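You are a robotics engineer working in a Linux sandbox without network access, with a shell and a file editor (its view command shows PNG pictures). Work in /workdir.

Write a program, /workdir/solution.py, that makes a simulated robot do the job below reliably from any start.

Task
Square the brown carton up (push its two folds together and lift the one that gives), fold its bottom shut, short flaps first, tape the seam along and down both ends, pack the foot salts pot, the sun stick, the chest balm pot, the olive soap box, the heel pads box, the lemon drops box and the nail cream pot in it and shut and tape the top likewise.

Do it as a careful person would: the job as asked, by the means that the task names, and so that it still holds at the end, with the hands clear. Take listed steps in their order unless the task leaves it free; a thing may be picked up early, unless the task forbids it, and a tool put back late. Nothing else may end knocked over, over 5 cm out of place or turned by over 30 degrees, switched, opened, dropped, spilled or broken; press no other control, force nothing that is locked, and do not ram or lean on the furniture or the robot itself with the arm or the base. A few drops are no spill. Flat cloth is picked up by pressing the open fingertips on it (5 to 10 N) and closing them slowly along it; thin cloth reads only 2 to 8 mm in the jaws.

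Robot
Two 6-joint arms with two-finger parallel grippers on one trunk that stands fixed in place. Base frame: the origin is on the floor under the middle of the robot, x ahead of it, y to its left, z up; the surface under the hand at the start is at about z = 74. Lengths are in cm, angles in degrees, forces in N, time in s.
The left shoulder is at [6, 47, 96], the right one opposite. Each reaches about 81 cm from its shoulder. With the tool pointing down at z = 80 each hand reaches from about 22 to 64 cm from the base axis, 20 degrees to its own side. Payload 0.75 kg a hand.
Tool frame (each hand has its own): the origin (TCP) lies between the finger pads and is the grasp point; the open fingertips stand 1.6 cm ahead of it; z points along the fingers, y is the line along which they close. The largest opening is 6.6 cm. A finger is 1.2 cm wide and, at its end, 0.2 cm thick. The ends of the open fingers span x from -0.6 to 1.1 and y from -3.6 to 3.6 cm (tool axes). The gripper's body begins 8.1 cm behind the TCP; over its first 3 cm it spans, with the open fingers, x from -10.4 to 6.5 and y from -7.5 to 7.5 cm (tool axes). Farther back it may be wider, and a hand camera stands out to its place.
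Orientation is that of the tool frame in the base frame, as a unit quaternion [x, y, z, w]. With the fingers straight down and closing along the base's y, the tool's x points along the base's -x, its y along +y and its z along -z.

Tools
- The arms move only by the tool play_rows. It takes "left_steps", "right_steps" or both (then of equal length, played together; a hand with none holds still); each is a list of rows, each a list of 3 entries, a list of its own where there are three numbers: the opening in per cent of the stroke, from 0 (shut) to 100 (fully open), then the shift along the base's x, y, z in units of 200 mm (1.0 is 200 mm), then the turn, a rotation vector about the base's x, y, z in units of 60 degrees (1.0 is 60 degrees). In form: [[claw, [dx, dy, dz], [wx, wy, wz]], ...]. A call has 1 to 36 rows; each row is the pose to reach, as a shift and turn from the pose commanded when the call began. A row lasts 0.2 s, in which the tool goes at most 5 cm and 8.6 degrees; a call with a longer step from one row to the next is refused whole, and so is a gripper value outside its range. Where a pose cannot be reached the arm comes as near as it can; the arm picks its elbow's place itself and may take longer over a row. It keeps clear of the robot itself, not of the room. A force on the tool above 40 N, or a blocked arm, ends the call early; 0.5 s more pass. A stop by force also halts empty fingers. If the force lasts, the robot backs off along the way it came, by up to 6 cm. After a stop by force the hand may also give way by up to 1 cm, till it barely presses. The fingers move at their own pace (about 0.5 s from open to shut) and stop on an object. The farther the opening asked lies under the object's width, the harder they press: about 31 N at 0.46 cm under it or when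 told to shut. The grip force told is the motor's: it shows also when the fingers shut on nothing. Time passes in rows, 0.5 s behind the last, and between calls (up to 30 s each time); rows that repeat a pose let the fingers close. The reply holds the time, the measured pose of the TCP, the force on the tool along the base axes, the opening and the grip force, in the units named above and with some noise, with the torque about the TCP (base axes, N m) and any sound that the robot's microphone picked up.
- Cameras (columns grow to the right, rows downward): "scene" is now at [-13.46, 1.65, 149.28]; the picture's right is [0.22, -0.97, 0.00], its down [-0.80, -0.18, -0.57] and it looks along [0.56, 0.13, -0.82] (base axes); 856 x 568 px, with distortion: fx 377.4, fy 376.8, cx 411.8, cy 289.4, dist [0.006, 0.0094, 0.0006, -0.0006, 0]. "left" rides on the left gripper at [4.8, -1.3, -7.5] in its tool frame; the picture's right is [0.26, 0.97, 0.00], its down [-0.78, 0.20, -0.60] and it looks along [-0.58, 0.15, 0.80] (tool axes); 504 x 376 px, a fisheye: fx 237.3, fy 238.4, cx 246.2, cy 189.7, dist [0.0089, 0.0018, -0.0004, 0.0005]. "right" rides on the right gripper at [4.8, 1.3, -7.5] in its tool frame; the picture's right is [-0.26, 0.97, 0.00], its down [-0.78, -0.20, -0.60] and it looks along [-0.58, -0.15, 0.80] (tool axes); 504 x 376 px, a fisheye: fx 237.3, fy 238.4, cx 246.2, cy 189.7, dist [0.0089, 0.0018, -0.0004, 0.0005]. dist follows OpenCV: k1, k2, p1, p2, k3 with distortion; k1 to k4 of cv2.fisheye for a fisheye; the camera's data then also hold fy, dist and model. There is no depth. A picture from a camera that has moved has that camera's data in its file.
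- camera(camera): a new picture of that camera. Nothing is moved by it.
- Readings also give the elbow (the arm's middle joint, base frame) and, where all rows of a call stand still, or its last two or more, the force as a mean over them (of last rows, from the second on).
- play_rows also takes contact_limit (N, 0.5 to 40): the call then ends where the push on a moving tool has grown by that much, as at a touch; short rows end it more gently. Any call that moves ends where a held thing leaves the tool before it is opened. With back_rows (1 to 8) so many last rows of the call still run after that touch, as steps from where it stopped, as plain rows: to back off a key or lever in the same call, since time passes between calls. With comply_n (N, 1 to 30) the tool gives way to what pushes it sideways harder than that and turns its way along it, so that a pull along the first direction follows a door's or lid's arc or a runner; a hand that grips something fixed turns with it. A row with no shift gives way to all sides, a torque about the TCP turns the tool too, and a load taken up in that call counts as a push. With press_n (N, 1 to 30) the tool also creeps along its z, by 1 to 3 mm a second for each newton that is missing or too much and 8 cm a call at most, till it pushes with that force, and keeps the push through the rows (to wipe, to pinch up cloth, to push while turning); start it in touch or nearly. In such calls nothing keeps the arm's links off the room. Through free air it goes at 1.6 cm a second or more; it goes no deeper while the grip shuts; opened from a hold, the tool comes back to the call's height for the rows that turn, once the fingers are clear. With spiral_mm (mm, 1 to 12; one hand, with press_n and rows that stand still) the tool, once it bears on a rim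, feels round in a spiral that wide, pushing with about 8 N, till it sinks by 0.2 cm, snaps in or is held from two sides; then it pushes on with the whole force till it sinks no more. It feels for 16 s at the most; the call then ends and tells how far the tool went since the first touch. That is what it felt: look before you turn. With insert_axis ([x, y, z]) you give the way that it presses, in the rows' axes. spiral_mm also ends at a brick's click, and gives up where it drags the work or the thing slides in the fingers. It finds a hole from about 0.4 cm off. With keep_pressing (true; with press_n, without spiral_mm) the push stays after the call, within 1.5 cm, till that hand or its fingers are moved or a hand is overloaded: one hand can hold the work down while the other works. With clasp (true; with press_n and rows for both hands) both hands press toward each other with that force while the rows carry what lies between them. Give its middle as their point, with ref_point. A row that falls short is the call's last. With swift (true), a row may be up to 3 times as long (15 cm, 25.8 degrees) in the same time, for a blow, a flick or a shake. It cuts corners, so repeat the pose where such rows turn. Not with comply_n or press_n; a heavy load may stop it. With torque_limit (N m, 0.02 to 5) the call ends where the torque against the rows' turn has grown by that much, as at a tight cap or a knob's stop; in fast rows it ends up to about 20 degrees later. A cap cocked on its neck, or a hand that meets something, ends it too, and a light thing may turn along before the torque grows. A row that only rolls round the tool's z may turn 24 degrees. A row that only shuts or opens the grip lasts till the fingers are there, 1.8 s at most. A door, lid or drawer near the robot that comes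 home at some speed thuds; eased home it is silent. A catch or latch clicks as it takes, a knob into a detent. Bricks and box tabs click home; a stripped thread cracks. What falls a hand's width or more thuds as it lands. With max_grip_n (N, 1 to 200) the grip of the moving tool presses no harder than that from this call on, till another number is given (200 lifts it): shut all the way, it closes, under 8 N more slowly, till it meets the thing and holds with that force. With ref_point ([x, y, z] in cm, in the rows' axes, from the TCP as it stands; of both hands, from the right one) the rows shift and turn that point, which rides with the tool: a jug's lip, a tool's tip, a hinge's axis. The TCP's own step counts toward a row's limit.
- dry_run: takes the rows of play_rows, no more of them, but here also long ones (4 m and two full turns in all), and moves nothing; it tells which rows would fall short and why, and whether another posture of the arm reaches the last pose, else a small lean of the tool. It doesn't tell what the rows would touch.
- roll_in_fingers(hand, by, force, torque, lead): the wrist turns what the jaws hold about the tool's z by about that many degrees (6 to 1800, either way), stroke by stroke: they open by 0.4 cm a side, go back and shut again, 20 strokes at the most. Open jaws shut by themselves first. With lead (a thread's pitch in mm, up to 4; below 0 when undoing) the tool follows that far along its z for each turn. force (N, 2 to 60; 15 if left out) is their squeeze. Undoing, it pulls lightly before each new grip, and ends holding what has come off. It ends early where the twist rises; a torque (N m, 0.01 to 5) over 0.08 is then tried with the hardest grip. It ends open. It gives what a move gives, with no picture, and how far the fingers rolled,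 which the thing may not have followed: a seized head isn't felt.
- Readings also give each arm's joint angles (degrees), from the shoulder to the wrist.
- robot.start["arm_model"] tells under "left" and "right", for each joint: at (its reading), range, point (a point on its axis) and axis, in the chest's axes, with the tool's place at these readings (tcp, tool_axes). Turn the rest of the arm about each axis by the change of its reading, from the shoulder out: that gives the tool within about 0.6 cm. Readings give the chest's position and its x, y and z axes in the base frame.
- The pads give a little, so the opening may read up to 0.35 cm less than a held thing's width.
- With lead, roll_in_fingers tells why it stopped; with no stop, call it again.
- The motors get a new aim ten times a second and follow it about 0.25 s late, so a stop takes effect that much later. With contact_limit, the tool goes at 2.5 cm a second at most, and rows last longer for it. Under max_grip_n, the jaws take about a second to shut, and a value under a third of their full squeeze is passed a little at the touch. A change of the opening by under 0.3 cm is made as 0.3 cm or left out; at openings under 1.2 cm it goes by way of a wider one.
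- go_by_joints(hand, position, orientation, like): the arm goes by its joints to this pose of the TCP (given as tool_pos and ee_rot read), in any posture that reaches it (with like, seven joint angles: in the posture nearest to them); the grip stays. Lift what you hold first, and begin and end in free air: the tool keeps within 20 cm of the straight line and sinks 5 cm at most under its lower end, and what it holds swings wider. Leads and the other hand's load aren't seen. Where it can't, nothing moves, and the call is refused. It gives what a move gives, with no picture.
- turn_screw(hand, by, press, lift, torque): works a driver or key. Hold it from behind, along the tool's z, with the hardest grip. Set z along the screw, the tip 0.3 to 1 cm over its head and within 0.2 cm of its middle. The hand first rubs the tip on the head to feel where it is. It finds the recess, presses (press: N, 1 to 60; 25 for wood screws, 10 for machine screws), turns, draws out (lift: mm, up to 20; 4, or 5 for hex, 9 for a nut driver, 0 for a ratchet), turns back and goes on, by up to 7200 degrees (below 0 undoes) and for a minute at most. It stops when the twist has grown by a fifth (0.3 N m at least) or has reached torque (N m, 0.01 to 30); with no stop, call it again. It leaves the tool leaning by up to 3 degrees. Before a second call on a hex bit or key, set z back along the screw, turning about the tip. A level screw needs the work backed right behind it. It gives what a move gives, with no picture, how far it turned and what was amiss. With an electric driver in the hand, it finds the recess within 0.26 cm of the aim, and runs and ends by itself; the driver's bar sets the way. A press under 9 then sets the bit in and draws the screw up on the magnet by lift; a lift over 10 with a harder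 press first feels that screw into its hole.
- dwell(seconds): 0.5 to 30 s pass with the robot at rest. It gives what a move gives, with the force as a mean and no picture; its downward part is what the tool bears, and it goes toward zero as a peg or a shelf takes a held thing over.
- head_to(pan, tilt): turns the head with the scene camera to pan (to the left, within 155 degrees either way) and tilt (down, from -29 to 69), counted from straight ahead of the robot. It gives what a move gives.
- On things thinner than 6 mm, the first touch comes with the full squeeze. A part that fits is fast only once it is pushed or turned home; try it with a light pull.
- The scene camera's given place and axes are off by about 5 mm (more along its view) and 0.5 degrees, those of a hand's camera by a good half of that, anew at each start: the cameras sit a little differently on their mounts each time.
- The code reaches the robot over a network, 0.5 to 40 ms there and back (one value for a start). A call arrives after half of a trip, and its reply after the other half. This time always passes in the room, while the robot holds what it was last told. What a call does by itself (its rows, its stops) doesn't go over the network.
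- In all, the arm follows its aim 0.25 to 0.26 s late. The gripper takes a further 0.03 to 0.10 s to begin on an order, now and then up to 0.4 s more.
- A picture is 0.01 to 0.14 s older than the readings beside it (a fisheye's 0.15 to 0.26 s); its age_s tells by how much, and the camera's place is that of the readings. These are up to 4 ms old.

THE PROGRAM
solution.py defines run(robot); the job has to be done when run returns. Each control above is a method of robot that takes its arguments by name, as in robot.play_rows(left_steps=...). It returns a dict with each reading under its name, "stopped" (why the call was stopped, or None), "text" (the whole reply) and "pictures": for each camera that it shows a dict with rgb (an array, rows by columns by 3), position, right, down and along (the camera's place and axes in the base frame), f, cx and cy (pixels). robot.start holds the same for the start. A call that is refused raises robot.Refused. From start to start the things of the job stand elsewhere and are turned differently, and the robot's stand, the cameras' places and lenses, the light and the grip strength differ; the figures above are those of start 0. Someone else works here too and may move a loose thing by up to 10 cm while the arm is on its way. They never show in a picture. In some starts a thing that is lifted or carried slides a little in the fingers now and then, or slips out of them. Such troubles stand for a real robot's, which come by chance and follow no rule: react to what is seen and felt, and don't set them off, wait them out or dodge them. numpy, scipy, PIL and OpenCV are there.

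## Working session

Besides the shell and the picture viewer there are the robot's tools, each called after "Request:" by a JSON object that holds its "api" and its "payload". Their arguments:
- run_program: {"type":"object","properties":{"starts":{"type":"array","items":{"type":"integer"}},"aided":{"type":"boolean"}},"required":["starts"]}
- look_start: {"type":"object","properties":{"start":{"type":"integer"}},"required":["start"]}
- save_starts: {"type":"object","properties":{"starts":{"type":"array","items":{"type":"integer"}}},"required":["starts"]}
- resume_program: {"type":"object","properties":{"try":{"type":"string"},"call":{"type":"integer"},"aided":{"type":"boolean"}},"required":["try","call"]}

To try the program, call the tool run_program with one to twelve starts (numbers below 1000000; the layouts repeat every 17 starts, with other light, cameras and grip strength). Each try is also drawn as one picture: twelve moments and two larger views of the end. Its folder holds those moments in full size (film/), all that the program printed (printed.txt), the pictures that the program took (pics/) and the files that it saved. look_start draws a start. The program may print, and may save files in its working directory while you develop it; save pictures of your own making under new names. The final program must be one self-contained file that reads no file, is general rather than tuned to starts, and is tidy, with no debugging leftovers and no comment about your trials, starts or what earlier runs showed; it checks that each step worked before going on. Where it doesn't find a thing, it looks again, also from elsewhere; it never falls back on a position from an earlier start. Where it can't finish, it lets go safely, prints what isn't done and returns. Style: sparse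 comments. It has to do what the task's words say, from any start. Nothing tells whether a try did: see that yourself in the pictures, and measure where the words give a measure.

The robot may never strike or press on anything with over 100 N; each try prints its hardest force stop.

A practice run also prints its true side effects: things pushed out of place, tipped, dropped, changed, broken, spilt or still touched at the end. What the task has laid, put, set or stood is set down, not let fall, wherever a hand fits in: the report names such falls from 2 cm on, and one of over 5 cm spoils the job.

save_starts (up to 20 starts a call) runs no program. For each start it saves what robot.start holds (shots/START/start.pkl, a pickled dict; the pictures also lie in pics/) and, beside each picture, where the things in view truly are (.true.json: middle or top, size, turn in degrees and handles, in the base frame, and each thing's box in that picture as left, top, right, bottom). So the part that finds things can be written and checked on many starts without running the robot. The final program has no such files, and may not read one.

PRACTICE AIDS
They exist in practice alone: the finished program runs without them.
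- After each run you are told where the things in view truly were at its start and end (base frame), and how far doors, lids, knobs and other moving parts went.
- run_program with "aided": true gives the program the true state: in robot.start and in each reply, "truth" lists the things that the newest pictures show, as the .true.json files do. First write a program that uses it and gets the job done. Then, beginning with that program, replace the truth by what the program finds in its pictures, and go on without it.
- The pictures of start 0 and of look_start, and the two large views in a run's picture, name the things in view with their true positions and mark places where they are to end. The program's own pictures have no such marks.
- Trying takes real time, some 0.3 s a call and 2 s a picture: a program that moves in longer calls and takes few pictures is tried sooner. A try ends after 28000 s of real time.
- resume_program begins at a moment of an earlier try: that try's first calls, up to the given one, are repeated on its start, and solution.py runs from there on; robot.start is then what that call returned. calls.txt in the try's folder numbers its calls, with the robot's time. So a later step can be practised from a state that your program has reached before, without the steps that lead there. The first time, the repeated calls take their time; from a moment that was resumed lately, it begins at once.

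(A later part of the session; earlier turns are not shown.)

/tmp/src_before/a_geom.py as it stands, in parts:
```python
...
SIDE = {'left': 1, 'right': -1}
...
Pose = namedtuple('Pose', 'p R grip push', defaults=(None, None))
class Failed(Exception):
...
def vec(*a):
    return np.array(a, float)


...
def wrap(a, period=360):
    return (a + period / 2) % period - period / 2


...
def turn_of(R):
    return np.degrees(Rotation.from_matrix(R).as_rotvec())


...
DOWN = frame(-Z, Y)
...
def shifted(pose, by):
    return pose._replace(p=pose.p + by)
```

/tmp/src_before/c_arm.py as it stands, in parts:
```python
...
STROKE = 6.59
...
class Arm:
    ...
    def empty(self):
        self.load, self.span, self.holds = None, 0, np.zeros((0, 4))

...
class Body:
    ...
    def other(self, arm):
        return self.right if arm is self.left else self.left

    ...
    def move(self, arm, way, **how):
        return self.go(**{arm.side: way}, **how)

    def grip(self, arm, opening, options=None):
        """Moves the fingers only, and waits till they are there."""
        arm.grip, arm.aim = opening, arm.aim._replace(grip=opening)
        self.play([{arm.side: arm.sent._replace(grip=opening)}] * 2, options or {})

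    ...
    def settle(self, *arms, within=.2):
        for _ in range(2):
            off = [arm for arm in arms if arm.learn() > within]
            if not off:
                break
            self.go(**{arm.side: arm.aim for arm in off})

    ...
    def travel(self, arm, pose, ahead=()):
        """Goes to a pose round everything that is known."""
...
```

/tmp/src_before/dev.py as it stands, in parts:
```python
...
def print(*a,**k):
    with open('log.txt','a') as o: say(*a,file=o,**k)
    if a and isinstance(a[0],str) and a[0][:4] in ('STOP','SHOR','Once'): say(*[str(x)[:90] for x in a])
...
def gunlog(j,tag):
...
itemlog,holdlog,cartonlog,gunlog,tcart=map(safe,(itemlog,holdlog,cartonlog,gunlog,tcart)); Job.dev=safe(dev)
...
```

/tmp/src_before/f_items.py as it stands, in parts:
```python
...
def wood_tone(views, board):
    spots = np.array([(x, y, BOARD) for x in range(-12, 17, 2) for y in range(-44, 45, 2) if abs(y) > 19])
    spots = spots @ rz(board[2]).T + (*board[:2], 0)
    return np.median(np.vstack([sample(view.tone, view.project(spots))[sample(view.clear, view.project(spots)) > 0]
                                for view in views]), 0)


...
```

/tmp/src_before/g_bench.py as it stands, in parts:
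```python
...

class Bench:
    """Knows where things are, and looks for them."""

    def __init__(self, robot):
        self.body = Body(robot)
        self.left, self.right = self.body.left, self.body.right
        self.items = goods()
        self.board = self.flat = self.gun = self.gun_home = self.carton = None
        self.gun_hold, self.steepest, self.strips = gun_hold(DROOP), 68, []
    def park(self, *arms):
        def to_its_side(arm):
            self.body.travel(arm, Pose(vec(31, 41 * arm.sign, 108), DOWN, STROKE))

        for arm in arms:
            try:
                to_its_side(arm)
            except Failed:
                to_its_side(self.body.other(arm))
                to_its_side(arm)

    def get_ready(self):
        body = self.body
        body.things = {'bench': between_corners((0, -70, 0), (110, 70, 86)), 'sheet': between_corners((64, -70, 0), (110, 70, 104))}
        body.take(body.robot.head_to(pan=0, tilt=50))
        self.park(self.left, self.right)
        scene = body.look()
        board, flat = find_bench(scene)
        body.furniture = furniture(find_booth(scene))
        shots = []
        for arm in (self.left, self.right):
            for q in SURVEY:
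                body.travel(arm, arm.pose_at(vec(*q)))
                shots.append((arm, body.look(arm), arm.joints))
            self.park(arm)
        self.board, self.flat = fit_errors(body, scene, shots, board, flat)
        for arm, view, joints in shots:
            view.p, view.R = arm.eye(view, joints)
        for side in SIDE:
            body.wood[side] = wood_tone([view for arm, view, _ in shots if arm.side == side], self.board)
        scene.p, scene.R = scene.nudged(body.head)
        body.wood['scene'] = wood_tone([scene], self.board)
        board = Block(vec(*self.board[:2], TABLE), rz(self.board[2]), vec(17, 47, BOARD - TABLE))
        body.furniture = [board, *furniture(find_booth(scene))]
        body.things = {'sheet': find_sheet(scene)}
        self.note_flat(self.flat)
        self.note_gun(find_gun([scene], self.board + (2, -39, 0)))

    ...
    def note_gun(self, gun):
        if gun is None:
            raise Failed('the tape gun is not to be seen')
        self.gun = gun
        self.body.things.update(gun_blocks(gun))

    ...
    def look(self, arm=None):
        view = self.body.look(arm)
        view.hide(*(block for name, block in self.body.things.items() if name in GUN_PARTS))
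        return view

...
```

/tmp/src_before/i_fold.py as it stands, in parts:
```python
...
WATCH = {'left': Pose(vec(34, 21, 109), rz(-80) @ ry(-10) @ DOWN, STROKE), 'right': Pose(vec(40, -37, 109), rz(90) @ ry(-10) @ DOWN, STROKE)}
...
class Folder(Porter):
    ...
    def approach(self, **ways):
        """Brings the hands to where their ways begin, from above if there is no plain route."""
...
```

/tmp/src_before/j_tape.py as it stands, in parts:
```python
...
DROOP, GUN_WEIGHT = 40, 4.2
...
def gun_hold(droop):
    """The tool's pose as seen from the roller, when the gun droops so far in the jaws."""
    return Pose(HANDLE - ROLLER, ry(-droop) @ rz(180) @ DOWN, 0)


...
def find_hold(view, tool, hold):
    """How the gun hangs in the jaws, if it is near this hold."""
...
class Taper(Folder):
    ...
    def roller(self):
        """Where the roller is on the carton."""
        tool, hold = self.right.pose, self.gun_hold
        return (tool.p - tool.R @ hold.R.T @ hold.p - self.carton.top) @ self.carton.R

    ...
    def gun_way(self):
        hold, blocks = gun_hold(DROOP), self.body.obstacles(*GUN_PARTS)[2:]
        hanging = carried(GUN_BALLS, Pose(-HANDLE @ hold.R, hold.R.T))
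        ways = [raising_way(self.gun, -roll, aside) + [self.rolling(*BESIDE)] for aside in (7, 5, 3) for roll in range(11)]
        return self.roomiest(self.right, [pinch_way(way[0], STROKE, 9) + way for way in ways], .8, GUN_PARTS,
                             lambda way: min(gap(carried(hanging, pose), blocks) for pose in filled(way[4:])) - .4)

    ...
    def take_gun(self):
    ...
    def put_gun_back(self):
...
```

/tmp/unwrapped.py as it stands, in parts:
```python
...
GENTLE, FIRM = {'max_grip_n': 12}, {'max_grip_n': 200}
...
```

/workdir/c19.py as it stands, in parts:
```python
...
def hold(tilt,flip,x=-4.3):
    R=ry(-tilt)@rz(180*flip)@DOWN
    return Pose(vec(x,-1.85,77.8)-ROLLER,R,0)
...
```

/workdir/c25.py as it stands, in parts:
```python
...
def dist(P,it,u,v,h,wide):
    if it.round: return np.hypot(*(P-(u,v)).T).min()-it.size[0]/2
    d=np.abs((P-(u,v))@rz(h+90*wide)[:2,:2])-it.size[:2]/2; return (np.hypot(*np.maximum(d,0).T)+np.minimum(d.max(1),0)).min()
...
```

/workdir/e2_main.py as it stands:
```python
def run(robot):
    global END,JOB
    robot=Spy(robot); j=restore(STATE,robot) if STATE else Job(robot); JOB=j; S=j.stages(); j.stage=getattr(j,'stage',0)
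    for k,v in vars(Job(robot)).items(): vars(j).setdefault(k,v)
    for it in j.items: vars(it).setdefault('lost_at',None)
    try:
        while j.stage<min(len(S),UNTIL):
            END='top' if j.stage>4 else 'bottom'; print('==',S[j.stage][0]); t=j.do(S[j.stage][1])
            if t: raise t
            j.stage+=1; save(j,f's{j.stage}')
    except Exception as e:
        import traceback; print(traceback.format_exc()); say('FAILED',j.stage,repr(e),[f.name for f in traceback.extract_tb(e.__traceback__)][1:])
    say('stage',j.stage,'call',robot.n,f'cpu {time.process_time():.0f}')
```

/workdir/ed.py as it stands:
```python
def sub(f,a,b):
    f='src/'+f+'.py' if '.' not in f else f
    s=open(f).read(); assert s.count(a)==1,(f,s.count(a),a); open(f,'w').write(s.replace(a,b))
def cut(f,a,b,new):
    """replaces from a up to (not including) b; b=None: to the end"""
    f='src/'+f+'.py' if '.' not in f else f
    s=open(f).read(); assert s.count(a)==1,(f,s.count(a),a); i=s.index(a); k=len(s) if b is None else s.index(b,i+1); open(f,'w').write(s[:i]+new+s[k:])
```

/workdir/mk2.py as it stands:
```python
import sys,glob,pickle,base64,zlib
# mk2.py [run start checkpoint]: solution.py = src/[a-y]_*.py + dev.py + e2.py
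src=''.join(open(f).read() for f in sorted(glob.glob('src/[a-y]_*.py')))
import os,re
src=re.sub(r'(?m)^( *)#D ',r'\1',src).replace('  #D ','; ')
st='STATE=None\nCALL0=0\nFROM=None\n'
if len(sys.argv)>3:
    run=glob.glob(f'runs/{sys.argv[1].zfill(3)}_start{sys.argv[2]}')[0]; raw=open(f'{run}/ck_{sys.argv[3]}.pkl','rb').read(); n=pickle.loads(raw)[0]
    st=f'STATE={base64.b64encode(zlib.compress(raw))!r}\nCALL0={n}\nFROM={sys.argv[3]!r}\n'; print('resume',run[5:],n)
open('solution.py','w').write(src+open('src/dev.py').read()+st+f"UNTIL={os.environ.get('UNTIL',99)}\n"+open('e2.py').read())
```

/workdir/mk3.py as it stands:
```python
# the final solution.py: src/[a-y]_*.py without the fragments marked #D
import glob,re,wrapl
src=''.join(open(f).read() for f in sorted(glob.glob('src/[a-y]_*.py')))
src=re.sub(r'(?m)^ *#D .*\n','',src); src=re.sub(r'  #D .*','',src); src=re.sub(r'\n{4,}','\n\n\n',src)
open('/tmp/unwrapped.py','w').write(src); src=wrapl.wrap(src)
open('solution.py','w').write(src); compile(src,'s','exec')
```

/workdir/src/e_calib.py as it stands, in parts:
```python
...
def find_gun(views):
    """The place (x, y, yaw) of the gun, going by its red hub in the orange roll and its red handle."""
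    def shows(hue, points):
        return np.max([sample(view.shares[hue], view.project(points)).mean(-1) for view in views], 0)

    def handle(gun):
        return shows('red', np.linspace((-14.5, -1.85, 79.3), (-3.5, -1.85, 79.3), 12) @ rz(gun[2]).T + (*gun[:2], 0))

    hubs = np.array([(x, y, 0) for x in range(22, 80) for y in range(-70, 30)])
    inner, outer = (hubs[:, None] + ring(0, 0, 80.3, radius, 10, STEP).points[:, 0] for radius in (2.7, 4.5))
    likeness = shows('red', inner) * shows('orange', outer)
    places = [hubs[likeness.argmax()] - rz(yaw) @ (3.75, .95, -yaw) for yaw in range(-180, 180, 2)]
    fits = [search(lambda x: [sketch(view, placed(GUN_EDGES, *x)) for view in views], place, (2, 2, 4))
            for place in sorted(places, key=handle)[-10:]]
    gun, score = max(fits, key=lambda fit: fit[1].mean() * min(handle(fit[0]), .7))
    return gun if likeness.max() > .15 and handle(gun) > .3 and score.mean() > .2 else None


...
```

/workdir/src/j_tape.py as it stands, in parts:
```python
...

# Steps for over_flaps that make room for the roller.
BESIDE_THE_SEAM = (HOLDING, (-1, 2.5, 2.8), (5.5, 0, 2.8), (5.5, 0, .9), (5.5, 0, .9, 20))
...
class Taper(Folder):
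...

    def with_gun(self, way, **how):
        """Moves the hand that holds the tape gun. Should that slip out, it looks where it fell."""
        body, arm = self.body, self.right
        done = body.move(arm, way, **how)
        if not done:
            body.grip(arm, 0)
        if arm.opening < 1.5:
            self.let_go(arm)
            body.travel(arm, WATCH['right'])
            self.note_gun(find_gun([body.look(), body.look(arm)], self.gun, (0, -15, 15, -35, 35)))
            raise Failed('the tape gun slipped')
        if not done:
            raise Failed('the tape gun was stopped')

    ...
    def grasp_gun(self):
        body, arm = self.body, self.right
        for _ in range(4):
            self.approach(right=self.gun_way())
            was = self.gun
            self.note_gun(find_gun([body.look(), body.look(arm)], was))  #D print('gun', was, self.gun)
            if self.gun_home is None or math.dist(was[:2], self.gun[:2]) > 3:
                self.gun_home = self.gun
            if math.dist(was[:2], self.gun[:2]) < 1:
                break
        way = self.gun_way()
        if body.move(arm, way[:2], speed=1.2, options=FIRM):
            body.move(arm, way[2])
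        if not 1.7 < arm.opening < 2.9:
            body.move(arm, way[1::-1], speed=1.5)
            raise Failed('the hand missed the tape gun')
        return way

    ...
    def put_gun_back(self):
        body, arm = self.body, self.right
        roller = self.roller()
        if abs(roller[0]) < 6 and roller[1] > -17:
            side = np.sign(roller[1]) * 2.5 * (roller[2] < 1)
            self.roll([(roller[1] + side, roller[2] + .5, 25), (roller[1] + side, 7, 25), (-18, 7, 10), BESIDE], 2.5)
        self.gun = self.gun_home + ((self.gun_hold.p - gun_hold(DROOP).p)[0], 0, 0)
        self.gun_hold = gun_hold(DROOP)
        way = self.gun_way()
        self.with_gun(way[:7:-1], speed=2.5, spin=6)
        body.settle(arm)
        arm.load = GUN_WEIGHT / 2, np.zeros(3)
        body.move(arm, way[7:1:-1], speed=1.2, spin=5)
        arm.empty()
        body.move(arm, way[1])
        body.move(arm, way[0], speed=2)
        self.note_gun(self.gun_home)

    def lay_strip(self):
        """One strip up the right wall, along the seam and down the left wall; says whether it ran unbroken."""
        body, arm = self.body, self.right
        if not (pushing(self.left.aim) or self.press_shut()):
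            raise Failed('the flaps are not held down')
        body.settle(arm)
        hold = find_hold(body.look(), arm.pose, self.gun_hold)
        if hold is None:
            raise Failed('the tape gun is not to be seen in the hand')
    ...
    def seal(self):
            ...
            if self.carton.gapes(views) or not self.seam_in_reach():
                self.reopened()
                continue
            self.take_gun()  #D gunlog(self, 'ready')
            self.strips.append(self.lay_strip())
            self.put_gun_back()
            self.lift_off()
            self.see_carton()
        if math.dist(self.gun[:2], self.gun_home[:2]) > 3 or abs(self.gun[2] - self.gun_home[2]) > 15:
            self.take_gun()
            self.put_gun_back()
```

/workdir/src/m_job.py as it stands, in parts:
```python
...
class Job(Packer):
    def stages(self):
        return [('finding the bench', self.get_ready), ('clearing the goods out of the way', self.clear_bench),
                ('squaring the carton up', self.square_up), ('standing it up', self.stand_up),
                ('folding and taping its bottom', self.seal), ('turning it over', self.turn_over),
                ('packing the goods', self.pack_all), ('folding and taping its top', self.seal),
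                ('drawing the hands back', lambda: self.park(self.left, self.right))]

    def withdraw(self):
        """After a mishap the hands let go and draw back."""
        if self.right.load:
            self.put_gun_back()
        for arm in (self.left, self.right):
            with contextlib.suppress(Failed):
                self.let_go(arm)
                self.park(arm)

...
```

View /workdir/v/a.png

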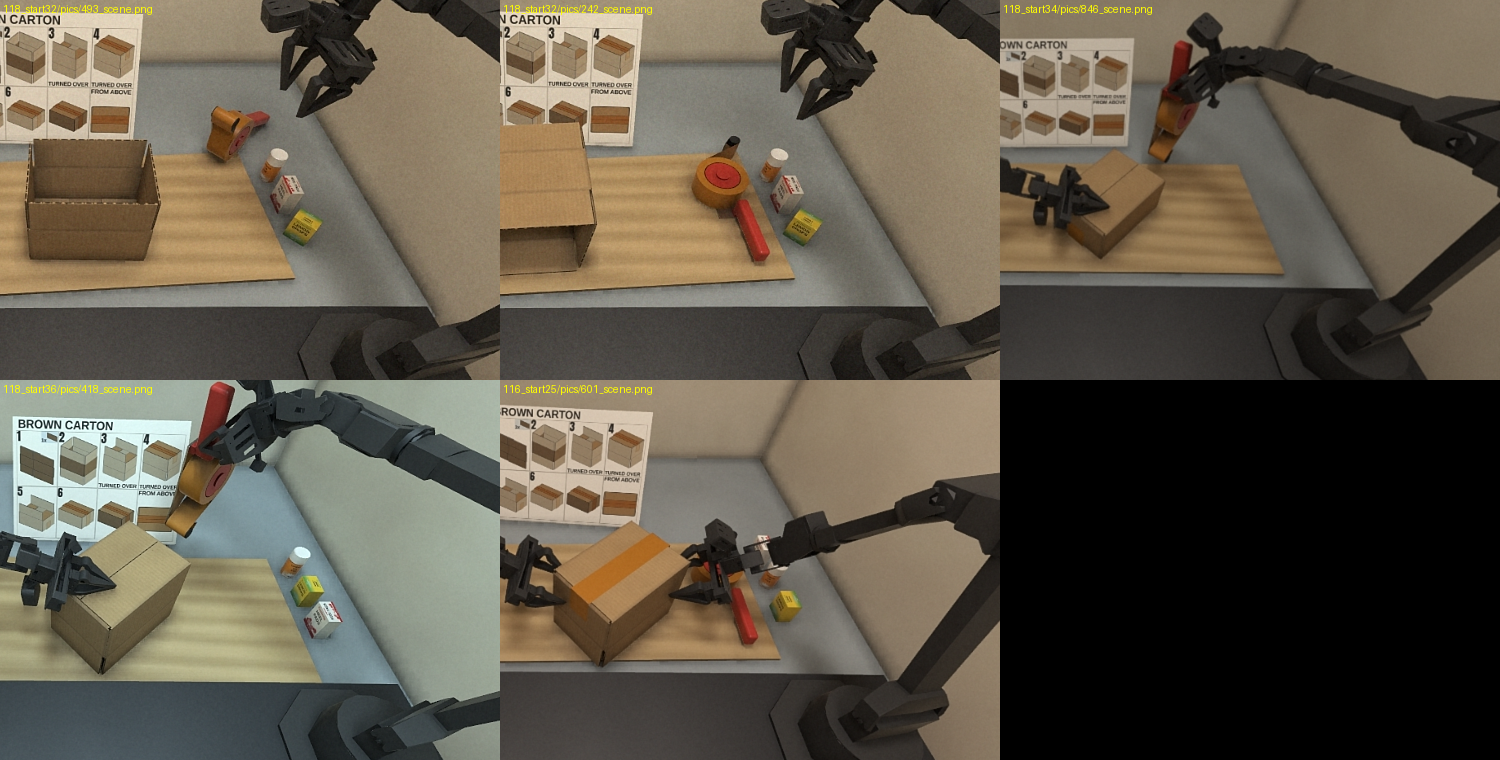

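```bash
cd /workdir && cat > /tmp/e2.py <<'E'
from ed import *
sub('e_calib','likeness.max() > .15','likeness.max() > .3')
sub('e_calib','going by its red hub in the orange roll and its red handle."""','by its red hub in the orange roll and its red handle, or None."""')
sub('g_bench',"""        body.wood['scene'] = wood_tone([scene], self.board)""","""        scene.wood = body.wood['scene'] = wood_tone([scene], self.board)""")
sub('g_bench',"find_gun([scene], self.board + (2, -39, 0))","find_gun([scene])")
sub('g_bench',"raise Failed('the tape gun is not to be seen')","raise Failed('the tape gun is not to be seen lying on its side')")
sub('g_bench',"""        def to_its_side(arm):
            self.body.travel(arm, Pose(vec(31, 41 * arm.sign, 108), DOWN, STROKE))

        for arm in arms:
            try:
                to_its_side(arm)
            except Failed:
                to_its_side(self.body.other(arm))
                to_its_side(arm)
""","""        for arm in arms:
            try:
                self.body.travel(arm, PARKED[arm.side])
            except Failed:
                for each in (self.body.other(arm), arm):
                    self.body.travel(each, PARKED[each.side])
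""")
sub('g_bench',"""class Bench:""","""PARKED = {side: Pose(vec(31, 41 * k, 108), DOWN, STROKE) for side, k in SIDE.items()}


class Bench:""")
sub('j_tape',"""    def with_gun(self, way, **how):""",'''    def see_gun(self, *views):
        """Finds the gun in these views, or else with the hand drawn back."""
        body, arm = self.body, self.right
        gun = find_gun(views) if views else None
        for pose in (WATCH['right'], PARKED['right']):
            if gun is None:
                body.travel(arm, pose)
                gun = find_gun([body.look(), body.look(arm)])
        self.note_gun(gun)  #D print('gun', gun, self.gun_home)

    def with_gun(self, way, **how):''')
sub('j_tape',"""            body.travel(arm, WATCH['right'])
            self.note_gun(find_gun([body.look(), body.look(arm)], self.gun, (0, -15, 15, -35, 35)))
""","""            self.see_gun()
""")
sub('j_tape',"""            self.note_gun(find_gun([body.look(), body.look(arm)], was))  #D print('gun', was, self.gun)
""","""            self.see_gun(body.look(), body.look(arm))
""")
sub('j_tape',"""        way = self.gun_way()
        if body.move(arm, way[:2], speed=1.2, options=FIRM):""","""        way = self.gun_way()
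        if math.dist(arm.aim.p, way[0].p) > 3:
            self.approach(right=way)
        if body.move(arm, way[:2], speed=1.2, options=FIRM):""")
cut('j_tape','        self.gun = self.gun_home + ((self.gun_hold.p','    def lay_strip','''        hold = find_hold(body.look(), arm.pose, self.gun_hold) or self.gun_hold
        self.gun_hold = gun_hold(DROOP)  #D print('hold', hold.p - gun_hold(DROOP).p, turn_of(hold.R @ gun_hold(DROOP).R.T))
        self.gun = self.gun_home + ((hold.p - self.gun_hold.p)[0], 0, 0)
        way = self.gun_way()
        self.with_gun(way[:7:-1], speed=2.5, spin=6)
        body.settle(arm)
        arm.load = GUN_WEIGHT / 2, np.zeros(3)
        body.move(arm, [shifted(pose, up * Z) for pose, up in zip(way[7:1:-1], LANDING)], speed=1.2, spin=5)  #D gunlog(self, 'landed')
        arm.empty()
        body.grip(arm, STROKE)
        body.move(arm, way[0], speed=2)
        self.see_gun(body.look(), body.look(arm))

    def gun_astray(self):
        """How far the gun is out of its place, in parts of what is allowed."""
        return max(math.dist(self.gun[:2], self.gun_home[:2]) / 5, abs(wrap(self.gun[2] - self.gun_home[2])) / 30)

    def stow_gun(self):
        self.see_gun()
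        if self.gun_astray() > .6:
            self.take_gun()
            self.put_gun_back()
        if self.gun_astray() > .9:
            raise Failed('the tape gun does not lie in its place')

''')
cut('j_tape','        if math.dist(self.gun[:2], self.gun_home[:2]) > 3 or',None,'')
sub('j_tape',"""# Steps for over_flaps that make room for the roller.""","""# How far above the raising way the gun comes down again, so that its nose doesn't meet the board steeply.
LANDING = 3, 3, 3, 2, 1.3, 1

# Steps for over_flaps that make room for the roller.""")
cut('m_job',"        return [('finding the bench'",'    def withdraw','''        stow = 'putting the tape gun back', self.stow_gun
        return [('finding the bench', self.get_ready), ('clearing the goods out of the way', self.clear_bench),
                ('squaring the carton up', self.square_up), ('standing it up', self.stand_up),
                ('folding and taping its bottom', self.seal), stow, ('turning it over', self.turn_over),
                ('packing the goods', self.pack_all), ('folding and taping its top', self.seal), stow,
                ('drawing the hands back', lambda: self.park(self.left, self.right))]

''')
sub('e2.py',"END='top' if j.stage>4","END='top' if j.stage>5")
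sub('e2.py',"    for it in j.items:","    if STATE and not hasattr(j,'v2'): j.stage+=(j.stage>4)+(j.stage>7)\n    j.v2=1\n    for it in j.items:")
E
python /tmp/e2.py && python mk3.py && python unused.py; sed -n 1,12p src/g_bench.py; ls runs/107_start10/ck_s* runs/117_start28/ck_s*; python mk2.py 107 10 s4
```

```text
unused def run 2481
[(100, 238), (110, 102), (120, 0), (130, 0), (140, 0), (150, 0)]


# ---------------------------------------------------------------- the bench and what stands on it

PARKED = {side: Pose(vec(31, 41 * k, 108), DOWN, STROKE) for side, k in SIDE.items()}


class Bench:
    """Knows where things are, and looks for them."""

    def __init__(self, robot):
        self.body = Body(robot)
runs/107_start10/ck_s1.pkl
runs/107_start10/ck_s2.pkl
runs/107_start10/ck_s3.pkl
runs/107_start10/ck_s4.pkl
runs/107_start10/ck_s5.pkl
runs/107_start10/ck_s6.pkl
runs/107_start10/ck_s7.pkl
runs/107_start10/ck_s8.pkl
runs/107_start10/ck_s9.pkl
runs/117_start28/ck_s1.pkl
runs/117_start28/ck_s2.pkl
runs/117_start28/ck_s3.pkl
runs/117_start28/ck_s4.pkl
runs/117_start28/ck_s5.pkl
runs/117_start28/ck_s6.pkl
runs/117_start28/ck_s7.pkl
runs/117_start28/ck_s8.pkl
runs/117_start28/ck_s9.pkl
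resume 107_start10 275
```

```bash
cd /workdir && UNTIL=6 python mk2.py 107 10 s4
```

```text
resume 107_start10 275
```

Request:
{"api": "resume_program", "payload": {"try": "107_start10", "call": 275, "aided": true}}

```text
start 10: the program ran to its end; ended at 563 s after 102 calls; force stops 0; side effects: pk carton front bottom is still touched; pk carton back bottom is still touched; picture: runs/125_start10/film.png
truly, at the start (base frame, cm): foot salts pot middle [70.1, 21.8, 77.7], turned 72.0 degrees; brown carton inside top [36.7, 8.5, 82.7], turned -89.0 degrees; sun stick middle [51.7, -22.4, 78.8], turned -165.0 degrees; chest balm pot middle [47.2, 36.0, 77.0], turned 31.0 degrees; olive soap box middle [34.9, 35.7, 78.6], turned -119.0 degrees; heel pads box middle [61.7, -5.1, 76.3], turned -89.0 degrees; lemon drops box middle [29.6, -26.9, 77.9], turned 7.0 degrees; nail cream pot middle [39.9, 23.8, 77.4], turned -113.0 degrees; brown carton back bottom flap middle [32.6, -6.6, 76.0], turned to 0.0 degrees (shut 90.0, open 0.0); brown carton back wall middle [41.5, -6.4, 76.0], turned to 178.0 degrees (shut 90.0, open 0.0); packing board middle [41.3, 1.1, 74.4], turned -89.0 degrees; brown carton front bottom flap middle [32.2, 8.4, 75.1], turned to 0.0 degrees (shut 90.0, open 0.0); brown carton back top flap middle [50.4, -6.2, 76.0], turned to 0.0 degrees (shut 90.0, open 0.0); brown carton left bottom flap middle [32.5, 11.9, 75.7], turned to 0.0 degrees (shut 90.0, open 0.0); brown carton left wall middle [41.0, 12.1, 75.7], turned to 2.0 degrees (shut 90.0, open 0.0); brown carton front top flap middle [50.0, 8.8, 75.1], turned to 0.0 degrees (shut 90.0, open 0.0)
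truly, at the end (base frame, cm): brown carton middle [29.0, -18.4, 87.7], turned -48.0 degrees; foot salts pot middle [53.7, 43.3, 78.6], turned 135.0 degrees; brown carton inside top [34.7, -13.2, 92.2], turned -48.0 degrees; sun stick middle [41.4, -50.4, 77.9], turned -165.0 degrees; chest balm pot middle [45.8, 43.3, 77.0], turned 121.0 degrees; olive soap box middle [29.6, 35.1, 78.6], turned -1.0 degrees; heel pads box middle [49.1, -50.0, 77.5], turned 92.0 degrees; lemon drops box middle [33.5, -50.4, 77.0], turned 180.0 degrees; nail cream pot middle [31.1, 43.1, 77.4], turned 8.0 degrees; brown carton left bottom flap middle [29.8, -7.7, 92.2], turned to 90.0 degrees (shut 90.0, open 0.0); brown carton front bottom flap middle [31.8, -15.8, 92.7], turned to 90.3 degrees (shut 90.0, open 0.0); brown carton back bottom flap middle [37.6, -10.6, 92.8], turned to 90.3 degrees (shut 90.0, open 0.0); brown carton left wall middle [27.4, -4.9, 87.5], turned to 90.0 degrees (shut 90.0, open 0.0); brown carton back wall middle [40.5, -8.2, 87.7], turned to 90.0 degrees (shut 90.0, open 0.0); brown carton right bottom flap middle [39.6, -18.8, 92.5], turned to 90.0 degrees (shut 90.0, open 0.0); brown carton left top flap middle [27.5, -5.0, 79.0], turned to -0.0 degrees (shut 90.0, open 0.0)
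truly, parts that move: brown carton back bottom flap turns from 90 (shut) to 0 (open) degrees: 0 at the start, -8.2 to 90.3 on the way, 90.3 at the end; brown carton back wall turns from 90 (shut) to 0 (open) degrees: 178 at the start, 45 to 178 on the way, 90 at the end; brown carton front bottom flap turns from 90 (shut) to 0 (open) degrees: 0 at the start, -2.5 to 90.3 on the way, 90.3 at the end; brown carton back top flap turns from 90 (shut) to 0 (open) degrees: 0 at the start, 0 to 0 on the way, 0 at the end; brown carton left bottom flap turns from 90 (shut) to 0 (open) degrees: 0 at the start, 0 to 111.5 on the way, 90 at the end; brown carton left wall turns from 90 (shut) to 0 (open) degrees: 2 at the start, 2 to 135 on the way, 90 at the end; brown carton front top flap turns from 90 (shut) to 0 (open) degrees: 0 at the start, -3.3 to 1.6 on the way, 1.6 at the end; brown carton left top flap turns from 90 (shut) to 0 (open) degrees: 0 at the start, 0 to 0 on the way, -0 at the end
FAILED 4 AttributeError("'NoneType' object has no attribute 'p'") ['do', 'seal', 'seam_in_reach', 'rolling']
stage 4 call 377 cpu 8
```

```bash
cd /workdir && python - <<'E'
from ed import *
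sub('e2.py',"    j.v2=1\n","    j.v2=1; j.gun_hold=j.gun_hold or gun_hold(DROOP)\n")
E
UNTIL=6 python mk2.py 107 10 s4
```

```text
resume 107_start10 275
```

Request:
{"api": "resume_program", "payload": {"try": "107_start10", "call": 275, "aided": true}}

```text
start 10: the program ran to its end; ended at 665 s after 166 calls; force stops 0; side effects: none; picture: runs/126_start10/film.png
truly, at the start (base frame, cm): foot salts pot middle [70.1, 21.8, 77.7], turned 72.0 degrees; brown carton inside top [36.7, 8.5, 82.7], turned -89.0 degrees; sun stick middle [51.7, -22.4, 78.8], turned -165.0 degrees; chest balm pot middle [47.2, 36.0, 77.0], turned 31.0 degrees; olive soap box middle [34.9, 35.7, 78.6], turned -119.0 degrees; heel pads box middle [61.7, -5.1, 76.3], turned -89.0 degrees; lemon drops box middle [29.6, -26.9, 77.9], turned 7.0 degrees; nail cream pot middle [39.9, 23.8, 77.4], turned -113.0 degrees; brown carton back bottom flap middle [32.6, -6.6, 76.0], turned to 0.0 degrees (shut 90.0, open 0.0); brown carton back wall middle [41.5, -6.4, 76.0], turned to 178.0 degrees (shut 90.0, open 0.0); packing board middle [41.3, 1.1, 74.4], turned -89.0 degrees; brown carton front bottom flap middle [32.2, 8.4, 75.1], turned to 0.0 degrees (shut 90.0, open 0.0); brown carton back top flap middle [50.4, -6.2, 76.0], turned to 0.0 degrees (shut 90.0, open 0.0); brown carton left bottom flap middle [32.5, 11.9, 75.7], turned to 0.0 degrees (shut 90.0, open 0.0); brown carton left wall middle [41.0, 12.1, 75.7], turned to 2.0 degrees (shut 90.0, open 0.0); brown carton front top flap middle [50.0, 8.8, 75.1], turned to 0.0 degrees (shut 90.0, open 0.0)
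truly, at the end (base frame, cm): brown carton middle [29.0, -18.3, 87.5], turned -49.0 degrees; foot salts pot middle [53.7, 43.3, 78.6], turned 135.0 degrees; brown carton inside top [34.8, -13.2, 92.0], turned -49.0 degrees; sun stick middle [41.4, -50.4, 77.9], turned -165.0 degrees; chest balm pot middle [45.7, 43.3, 77.0], turned 121.0 degrees; olive soap box middle [29.6, 35.1, 78.6], turned -1.0 degrees; heel pads box middle [49.1, -50.0, 77.5], turned 92.0 degrees; lemon drops box middle [33.5, -50.4, 77.0], turned 180.0 degrees; nail cream pot middle [31.1, 43.1, 77.4], turned 8.0 degrees; brown carton left bottom flap middle [30.0, -7.7, 92.2], turned to 90.0 degrees (shut 90.0, open 0.0); brown carton left wall middle [27.4, -4.8, 87.5], turned to 89.8 degrees (shut 90.0, open 0.0); brown carton back bottom flap middle [37.7, -10.7, 92.6], turned to 90.3 degrees (shut 90.0, open 0.0); brown carton front bottom flap middle [31.9, -15.7, 92.6], turned to 90.2 degrees (shut 90.0, open 0.0); brown carton back wall middle [40.6, -8.1, 87.5], turned to 90.2 degrees (shut 90.0, open 0.0); brown carton left top flap middle [27.4, -4.8, 79.1], turned to -0.0 degrees (shut 90.0, open 0.0); brown carton right bottom flap middle [39.7, -18.7, 92.2], turned to 90.0 degrees (shut 90.0, open 0.0)
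truly, parts that move: brown carton back bottom flap turns from 90 (shut) to 0 (open) degrees: 0 at the start, -1.3 to 90.3 on the way, 90.3 at the end; brown carton back wall turns from 90 (shut) to 0 (open) degrees: 178 at the start, 89.7 to 178 on the way, 90.2 at the end; brown carton front bottom flap turns from 90 (shut) to 0 (open) degrees: 0 at the start, -2.5 to 90.3 on the way, 90.2 at the end; brown carton back top flap turns from 90 (shut) to 0 (open) degrees: 0 at the start, 0 to 0 on the way, 0 at the end; brown carton left bottom flap turns from 90 (shut) to 0 (open) degrees: 0 at the start, 0 to 111.6 on the way, 90 at the end; brown carton left wall turns from 90 (shut) to 0 (open) degrees: 2 at the start, 2 to 90.3 on the way, 89.8 at the end; brown carton front top flap turns from 90 (shut) to 0 (open) degrees: 0 at the start, -1.9 to 1.3 on the way, 0.8 at the end; brown carton right bottom flap turns from 90 (shut) to 0 (open) degrees: -0 at the start, -0 to 112.6 on the way, 90 at the end
stage 6 call 441 cpu 11
```

```bash
cd /workdir && grep -n -i "gun\|hold\|landed\|ready\|STOP\|Once" runs/126_start10/log.txt | cut -c1-200
```

```text
3:286 begun l(-0.2,-0.2,-0.8)o6.6 r(-0.2,0.4,0.5)o0.3 a=86 bb=-0 fb=0 lb=27 rb=-0 C[28.5, -16.7, 87.5] y-43.0 t90
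7:307 begun l(-0.2,-0.0,-0.6)o6.6 r(0.3,-0.2,0.3)o0.3 a=88 bb=-0 fb=-1 lb=24 rb=21 C[29.3, -17.9, 87.6] y-40.0 t90
26:gun [ 44.69 -37.6   -1.88] None
27:389 ready read(-0.4,-18.0,0.3) true(0.0,-18.0,-0.9) lean7 side0 droop41 box(-1.0,0.5) bb=90 fb=90 lb=90
28:hold [-1.    0.04  0.01] [ 0.   -1.57 -0.17]
40:hold [-1.28  0.07 -0.08] [ 0.02 -2.99  1.31]
41:418 landed read(-7.2,-33.9,-24.9) true(-3.6,-37.3,-14.5) lean87 side41 droop2 box(-0.9,0.4) bb=90 fb=90 lb=90
42:gun [ 43.89 -37.71  -2.81] [ 44.69 -37.6   -1.88]
45:== putting the tape gun back
46:gun [ 43.89 -37.64  -2.62] [ 44.69 -37.6   -1.88]
```

```bash
cd /workdir && python mk3.py && python unused.py && cp -r src old/src_127 && cp solution.py old/solution_127.py && wc -l solution.py
```

```text
unused def run 2481
[(100, 238), (110, 102), (120, 0), (130, 0), (140, 0), (150, 0)]
2489 solution.py
```

Request:
{"api": "run_program", "payload": {"starts": [37,38,39,40,41,42,43,44,45,46,47,48]}}

```text
start 37: the program ran to its end; ended at 1318 s after 817 calls; force stops 0; side effects: none; picture: runs/127_start37/film.png
truly, at the start (base frame, cm): foot salts pot middle [63.8, 16.5, 77.7], turned -75.0 degrees; brown carton inside top [36.1, 1.3, 82.7], turned -88.0 degrees; sun stick middle [45.9, -31.3, 78.8], turned -70.0 degrees; chest balm pot middle [45.6, 22.1, 77.0], turned -33.0 degrees; olive soap box middle [37.2, 29.0, 78.6], turned -160.0 degrees; heel pads box middle [58.2, -21.8, 78.4], turned 118.0 degrees; lemon drops box middle [31.8, -27.7, 77.9], turned 34.0 degrees; nail cream pot middle [31.4, 22.3, 77.4], turned 12.0 degrees; brown carton back bottom flap middle [32.2, -13.8, 76.0], turned to 0.0 degrees (shut 90.0, open 0.0); brown carton back wall middle [41.1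, -13.5, 76.0], turned to 178.0 degrees (shut 90.0, open 0.0); packing board middle [40.8, -6.1, 74.4], turned -88.0 degrees; brown carton front bottom flap middle [31.7, 1.2, 75.1], turned to 0.0 degrees (shut 90.0, open 0.0); brown carton left bottom flap middle [32.0, 4.7, 75.7], turned to 0.0 degrees (shut 90.0, open 0.0); brown carton back top flap middle [50.0, -13.3, 76.0], turned to 0.0 degrees (shut 90.0, open 0.0); brown carton left wall middle [40.5, 4.9, 75.7], turned to 2.0 degrees (shut 90.0, open 0.0); brown carton front top flap middle [49.5, 1.7, 75.1], turned to 0.0 degrees (shut 90.0, open 0.0)
truly, at the end (base frame, cm): brown carton middle [47.9, -6.2, 80.1], turned -45.0 degrees; red tape gun middle [41.7, -45.4, 77.8], turned 0.0 degrees; brown carton back top flap middle [39.7, -14.3, 85.2], turned to 90.2 degrees (shut 90.0, open 0.0); brown carton back wall middle [37.0, -17.0, 80.1], turned to 89.7 degrees (shut 90.0, open 0.0); brown carton front top flap middle [45.2, -8.9, 85.2], turned to 90.2 degrees (shut 90.0, open 0.0); brown carton left top flap middle [37.2, -6.5, 84.8], turned to 89.9 degrees (shut 90.0, open 0.0)
truly, parts that move: brown carton back bottom flap turns from 90 (shut) to 0 (open) degrees: 0 at the start, -6.7 to 90.4 on the way, 90.1 at the end; brown carton back wall turns from 90 (shut) to 0 (open) degrees: 178 at the start, 45 to 178 on the way, 89.7 at the end; brown carton front bottom flap turns from 90 (shut) to 0 (open) degrees: 0 at the start, -3 to 90.3 on the way, 90 at the end; brown carton left bottom flap turns from 90 (shut) to 0 (open) degrees: 0 at the start, 0 to 112 on the way, 89.8 at the end; brown carton back top flap turns from 90 (shut) to 0 (open) degrees: 0 at the start, -98.8 to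 90.3 on the way, 90.2 at the end; brown carton left wall turns from 90 (shut) to 0 (open) degrees: 2 at the start, 2 to 96.2 on the way, 90.3 at the end; brown carton front top flap turns from 90 (shut) to 0 (open) degrees: 0 at the start, -90.7 to 90.3 on the way, 90.2 at the end; brown carton left top flap turns from 90 (shut) to 0 (open) degrees: 0 at the start, 0 to 101.8 on the way, 89.9 at the end
Once more: the lemon drops box is not where it was.
The carton is packed, shut and taped.

start 38: the program ran to its end; ended at 1308 s after 807 calls; force stops 0; side effects: none; picture: runs/127_start38/film.png
truly, at the start (base frame, cm): foot salts pot middle [58.7, -1.2, 78.6], turned -24.0 degrees; brown carton inside top [38.0, 6.0, 82.7], turned -90.0 degrees; sun stick middle [62.8, -23.2, 77.9], turned 92.0 degrees; chest balm pot middle [60.6, 33.2, 76.8], turned -178.0 degrees; olive soap box middle [33.7, 31.1, 78.6], turned 66.0 degrees; heel pads box middle [56.9, -26.5, 78.4], turned 78.0 degrees; lemon drops box middle [42.3, -29.1, 77.9], turned 69.0 degrees; nail cream pot middle [37.9, 22.3, 77.4], turned -175.0 degrees; brown carton left bottom flap middle [34.0, 9.5, 75.7], turned to 0.0 degrees (shut 90.0, open 0.0); brown carton front bottom flap middle [33.6, 6.0, 75.1], turned to 0.0 degrees (shut 90.0, open 0.0); brown carton left wall middle [42.5, 9.5, 75.7], turned to 2.0 degrees (shut 90.0, open 0.0); brown carton back bottom flap middle [33.6, -9.0, 76.0], turned to 0.0 degrees (shut 90.0, open 0.0); brown carton back wall middle [42.5, -9.0, 76.0], turned to 178.0 degrees (shut 90.0, open 0.0); brown carton left top flap middle [51.0, 9.5, 75.7], turned to 0.0 degrees (shut 90.0, open 0.0); packing board middle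 [42.5, -1.5, 74.4], turned -90.0 degrees; brown carton back top flap middle [51.4, -9.0, 76.0], turned to 0.0 degrees (shut 90.0, open 0.0)
truly, at the end (base frame, cm): brown carton middle [47.9, -5.8, 80.1], turned -45.0 degrees; red tape gun middle [42.6, -40.8, 77.8], turned -2.0 degrees; brown carton back top flap middle [39.9, -14.1, 85.2], turned to 90.2 degrees (shut 90.0, open 0.0); brown carton back wall middle [37.2, -16.8, 80.1], turned to 91.1 degrees (shut 90.0, open 0.0); brown carton front top flap middle [45.2, -8.5, 85.2], turned to 90.3 degrees (shut 90.0, open 0.0); brown carton left top flap middle [37.4, -6.0, 84.8], turned to 89.9 degrees (shut 90.0, open 0.0)
truly, parts that move: brown carton left bottom flap turns from 90 (shut) to 0 (open) degrees: 0 at the start, 0 to 111.6 on the way, 89.8 at the end; brown carton front bottom flap turns from 90 (shut) to 0 (open) degrees: 0 at the start, -2 to 90.3 on the way, 90 at the end; brown carton left wall turns from 90 (shut) to 0 (open) degrees: 2 at the start, 2 to 96.5 on the way, 88.9 at the end; brown carton back bottom flap turns from 90 (shut) to 0 (open) degrees: 0 at the start, -8.2 to 90.4 on the way, 90.1 at the end; brown carton back wall turns from 90 (shut) to 0 (open) degrees: 178 at the start, 45 to 178 on the way, 91.1 at the end; brown carton left top flap turns from 90 (shut) to 0 (open) degrees: 0 at the start, 0 to 101.7 on the way, 89.9 at the end; brown carton back top flap turns from 90 (shut) to 0 (open) degrees: 0 at the start, -102.5 to 90.3 on the way, 90.2 at the end; brown carton front top flap turns from 90 (shut) to 0 (open) degrees: 0 at the start, -92.7 to 90.3 on the way, 90.3 at the end
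Once more: the olive soap box slipped.
The carton is packed, shut and taped.

start 39: the program ran to its end; ended at 1373 s after 841 calls; force stops 0; side effects: none; picture: runs/127_start39/film.png
truly, at the start (base frame, cm): brown carton middle [41.3, 10.5, 75.1], turned -89.0 degrees; foot salts pot middle [55.7, 35.1, 78.6], turned -176.0 degrees; brown carton inside top [36.8, 10.4, 82.7], turned -89.0 degrees; sun stick middle [57.9, -1.1, 78.8], turned 156.0 degrees; chest balm pot middle [57.7, 21.5, 77.0], turned 74.0 degrees; olive soap box middle [32.0, 35.4, 78.6], turned -146.0 degrees; heel pads box middle [51.1, -19.1, 78.4], turned -47.0 degrees; lemon drops box middle [41.5, -21.5, 77.9], turned 69.0 degrees; nail cream pot middle [43.6, 31.5, 77.4], turned 128.0 degrees; brown carton back bottom flap middle [32.7, -4.6, 76.0], turned to 0.0 degrees (shut 90.0, open 0.0); brown carton back wall middle [41.6, -4.5, 76.0], turned to 178.0 degrees (shut 90.0, open 0.0); brown carton front bottom flap middle [32.4, 10.3, 75.1], turned to 0.0 degrees (shut 90.0, open 0.0); packing board middle [41.5, 3.0, 74.4], turned -89.0 degrees; brown carton left bottom flap middle [32.7, 13.9, 75.7], turned to 0.0 degrees (shut 90.0, open 0.0); brown carton left wall middle [41.2, 14.0, 75.7], turned to 2.0 degrees (shut 90.0, open 0.0); brown carton back top flap middle [50.5, -4.3, 76.0], turned to 0.0 degrees (shut 90.0, open 0.0)
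truly, at the end (base frame, cm): brown carton middle [46.5, -5.8, 80.1], turned -44.0 degrees; red tape gun middle [42.7, -36.5, 77.8], turned 0.0 degrees; brown carton back top flap middle [38.8, -14.5, 85.2], turned to 90.2 degrees (shut 90.0, open 0.0); brown carton back wall middle [36.1, -17.2, 80.1], turned to 91.9 degrees (shut 90.0, open 0.0); brown carton front top flap middle [43.8, -8.6, 85.2], turned to 90.2 degrees (shut 90.0, open 0.0); brown carton left top flap middle [36.1, -6.3, 84.8], turned to 89.9 degrees (shut 90.0, open 0.0)
truly, parts that move: brown carton back bottom flap turns from 90 (shut) to 0 (open) degrees: 0 at the start, -1.3 to 90.3 on the way, 90.1 at the end; brown carton back wall turns from 90 (shut) to 0 (open) degrees: 178 at the start, 45 to 178 on the way, 91.9 at the end; brown carton front bottom flap turns from 90 (shut) to 0 (open) degrees: 0 at the start, -3.5 to 90.3 on the way, 90 at the end; brown carton left bottom flap turns from 90 (shut) to 0 (open) degrees: 0 at the start, 0 to 111.6 on the way, 89.8 at the end; brown carton left wall turns from 90 (shut) to 0 (open) degrees: 2 at the start, 2 to 135 on the way, 88.1 at the end; brown carton back top flap turns from 90 (shut) to 0 (open) degrees: 0 at the start, -100.2 to 90.3 on the way, 90.2 at the end; brown carton left top flap turns from 90 (shut) to 0 (open) degrees: 0 at the start, 0 to 101.7 on the way, 89.9 at the end; brown carton front top flap turns from 90 (shut) to 0 (open) degrees: 0 at the start, -87.9 to 90.3 on the way, 90.2 at the end
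The carton is packed, shut and taped.

start 40: the program ran to its end; ended at 1345 s after 822 calls; force stops 2, the hardest at 40 N; side effects: none; picture: runs/127_start40/film.png
truly, at the start (base frame, cm): foot salts pot middle [55.7, 22.8, 78.6], turned -135.0 degrees; brown carton inside top [37.0, 7.1, 82.7], turned -89.0 degrees; sun stick middle [65.7, -12.4, 75.7], turned 92.0 degrees; chest balm pot middle [57.7, 14.1, 77.0], turned -12.0 degrees; olive soap box middle [43.5, 30.0, 78.6], turned 65.0 degrees; heel pads box middle [46.1, -26.4, 78.4], turned -89.0 degrees; lemon drops box middle [39.4, -24.2, 77.9], turned 48.0 degrees; nail cream pot middle [30.6, 22.7, 77.4], turned -53.0 degrees; brown carton back bottom flap middle [32.9, -8.0, 76.0], turned to 0.0 degrees (shut 90.0, open 0.0); brown carton back wall middle [41.8, -7.8, 76.0], turned to 178.0 degrees (shut 90.0, open 0.0); packing board middle [41.6, -0.3, 74.4], turned -89.0 degrees; brown carton back top flap middle [50.7, -7.6, 76.0], turned to 0.0 degrees (shut 90.0, open 0.0); brown carton front bottom flap middle [32.6, 7.0, 75.1], turned to 0.0 degrees (shut 90.0, open 0.0); brown carton left bottom flap middle [32.9, 10.6, 75.7], turned to 0.0 degrees (shut 90.0, open 0.0); brown carton left wall middle [41.4, 10.7, 75.7], turned to 2.0 degrees (shut 90.0, open 0.0); brown carton front top flap middle [50.4, 7.4, 75.1], turned to 0.0 degrees (shut 90.0, open 0.0)
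truly, at the end (base frame, cm): brown carton middle [47.1, -4.9, 80.1], turned -44.0 degrees; red tape gun middle [43.1, -39.5, 77.8], turned 0.0 degrees; brown carton back top flap middle [39.3, -13.3, 85.2], turned to 90.2 degrees (shut 90.0, open 0.0); brown carton back wall middle [36.6, -16.1, 80.1], turned to 90.6 degrees (shut 90.0, open 0.0); brown carton right top flap middle [47.2, -15.6, 84.8], turned to 89.9 degrees (shut 90.0, open 0.0); brown carton front top flap middle [44.5, -7.6, 85.2], turned to 90.2 degrees (shut 90.0, open 0.0); brown carton left top flap middle [36.5, -5.4, 84.8], turned to 89.9 degrees (shut 90.0, open 0.0)
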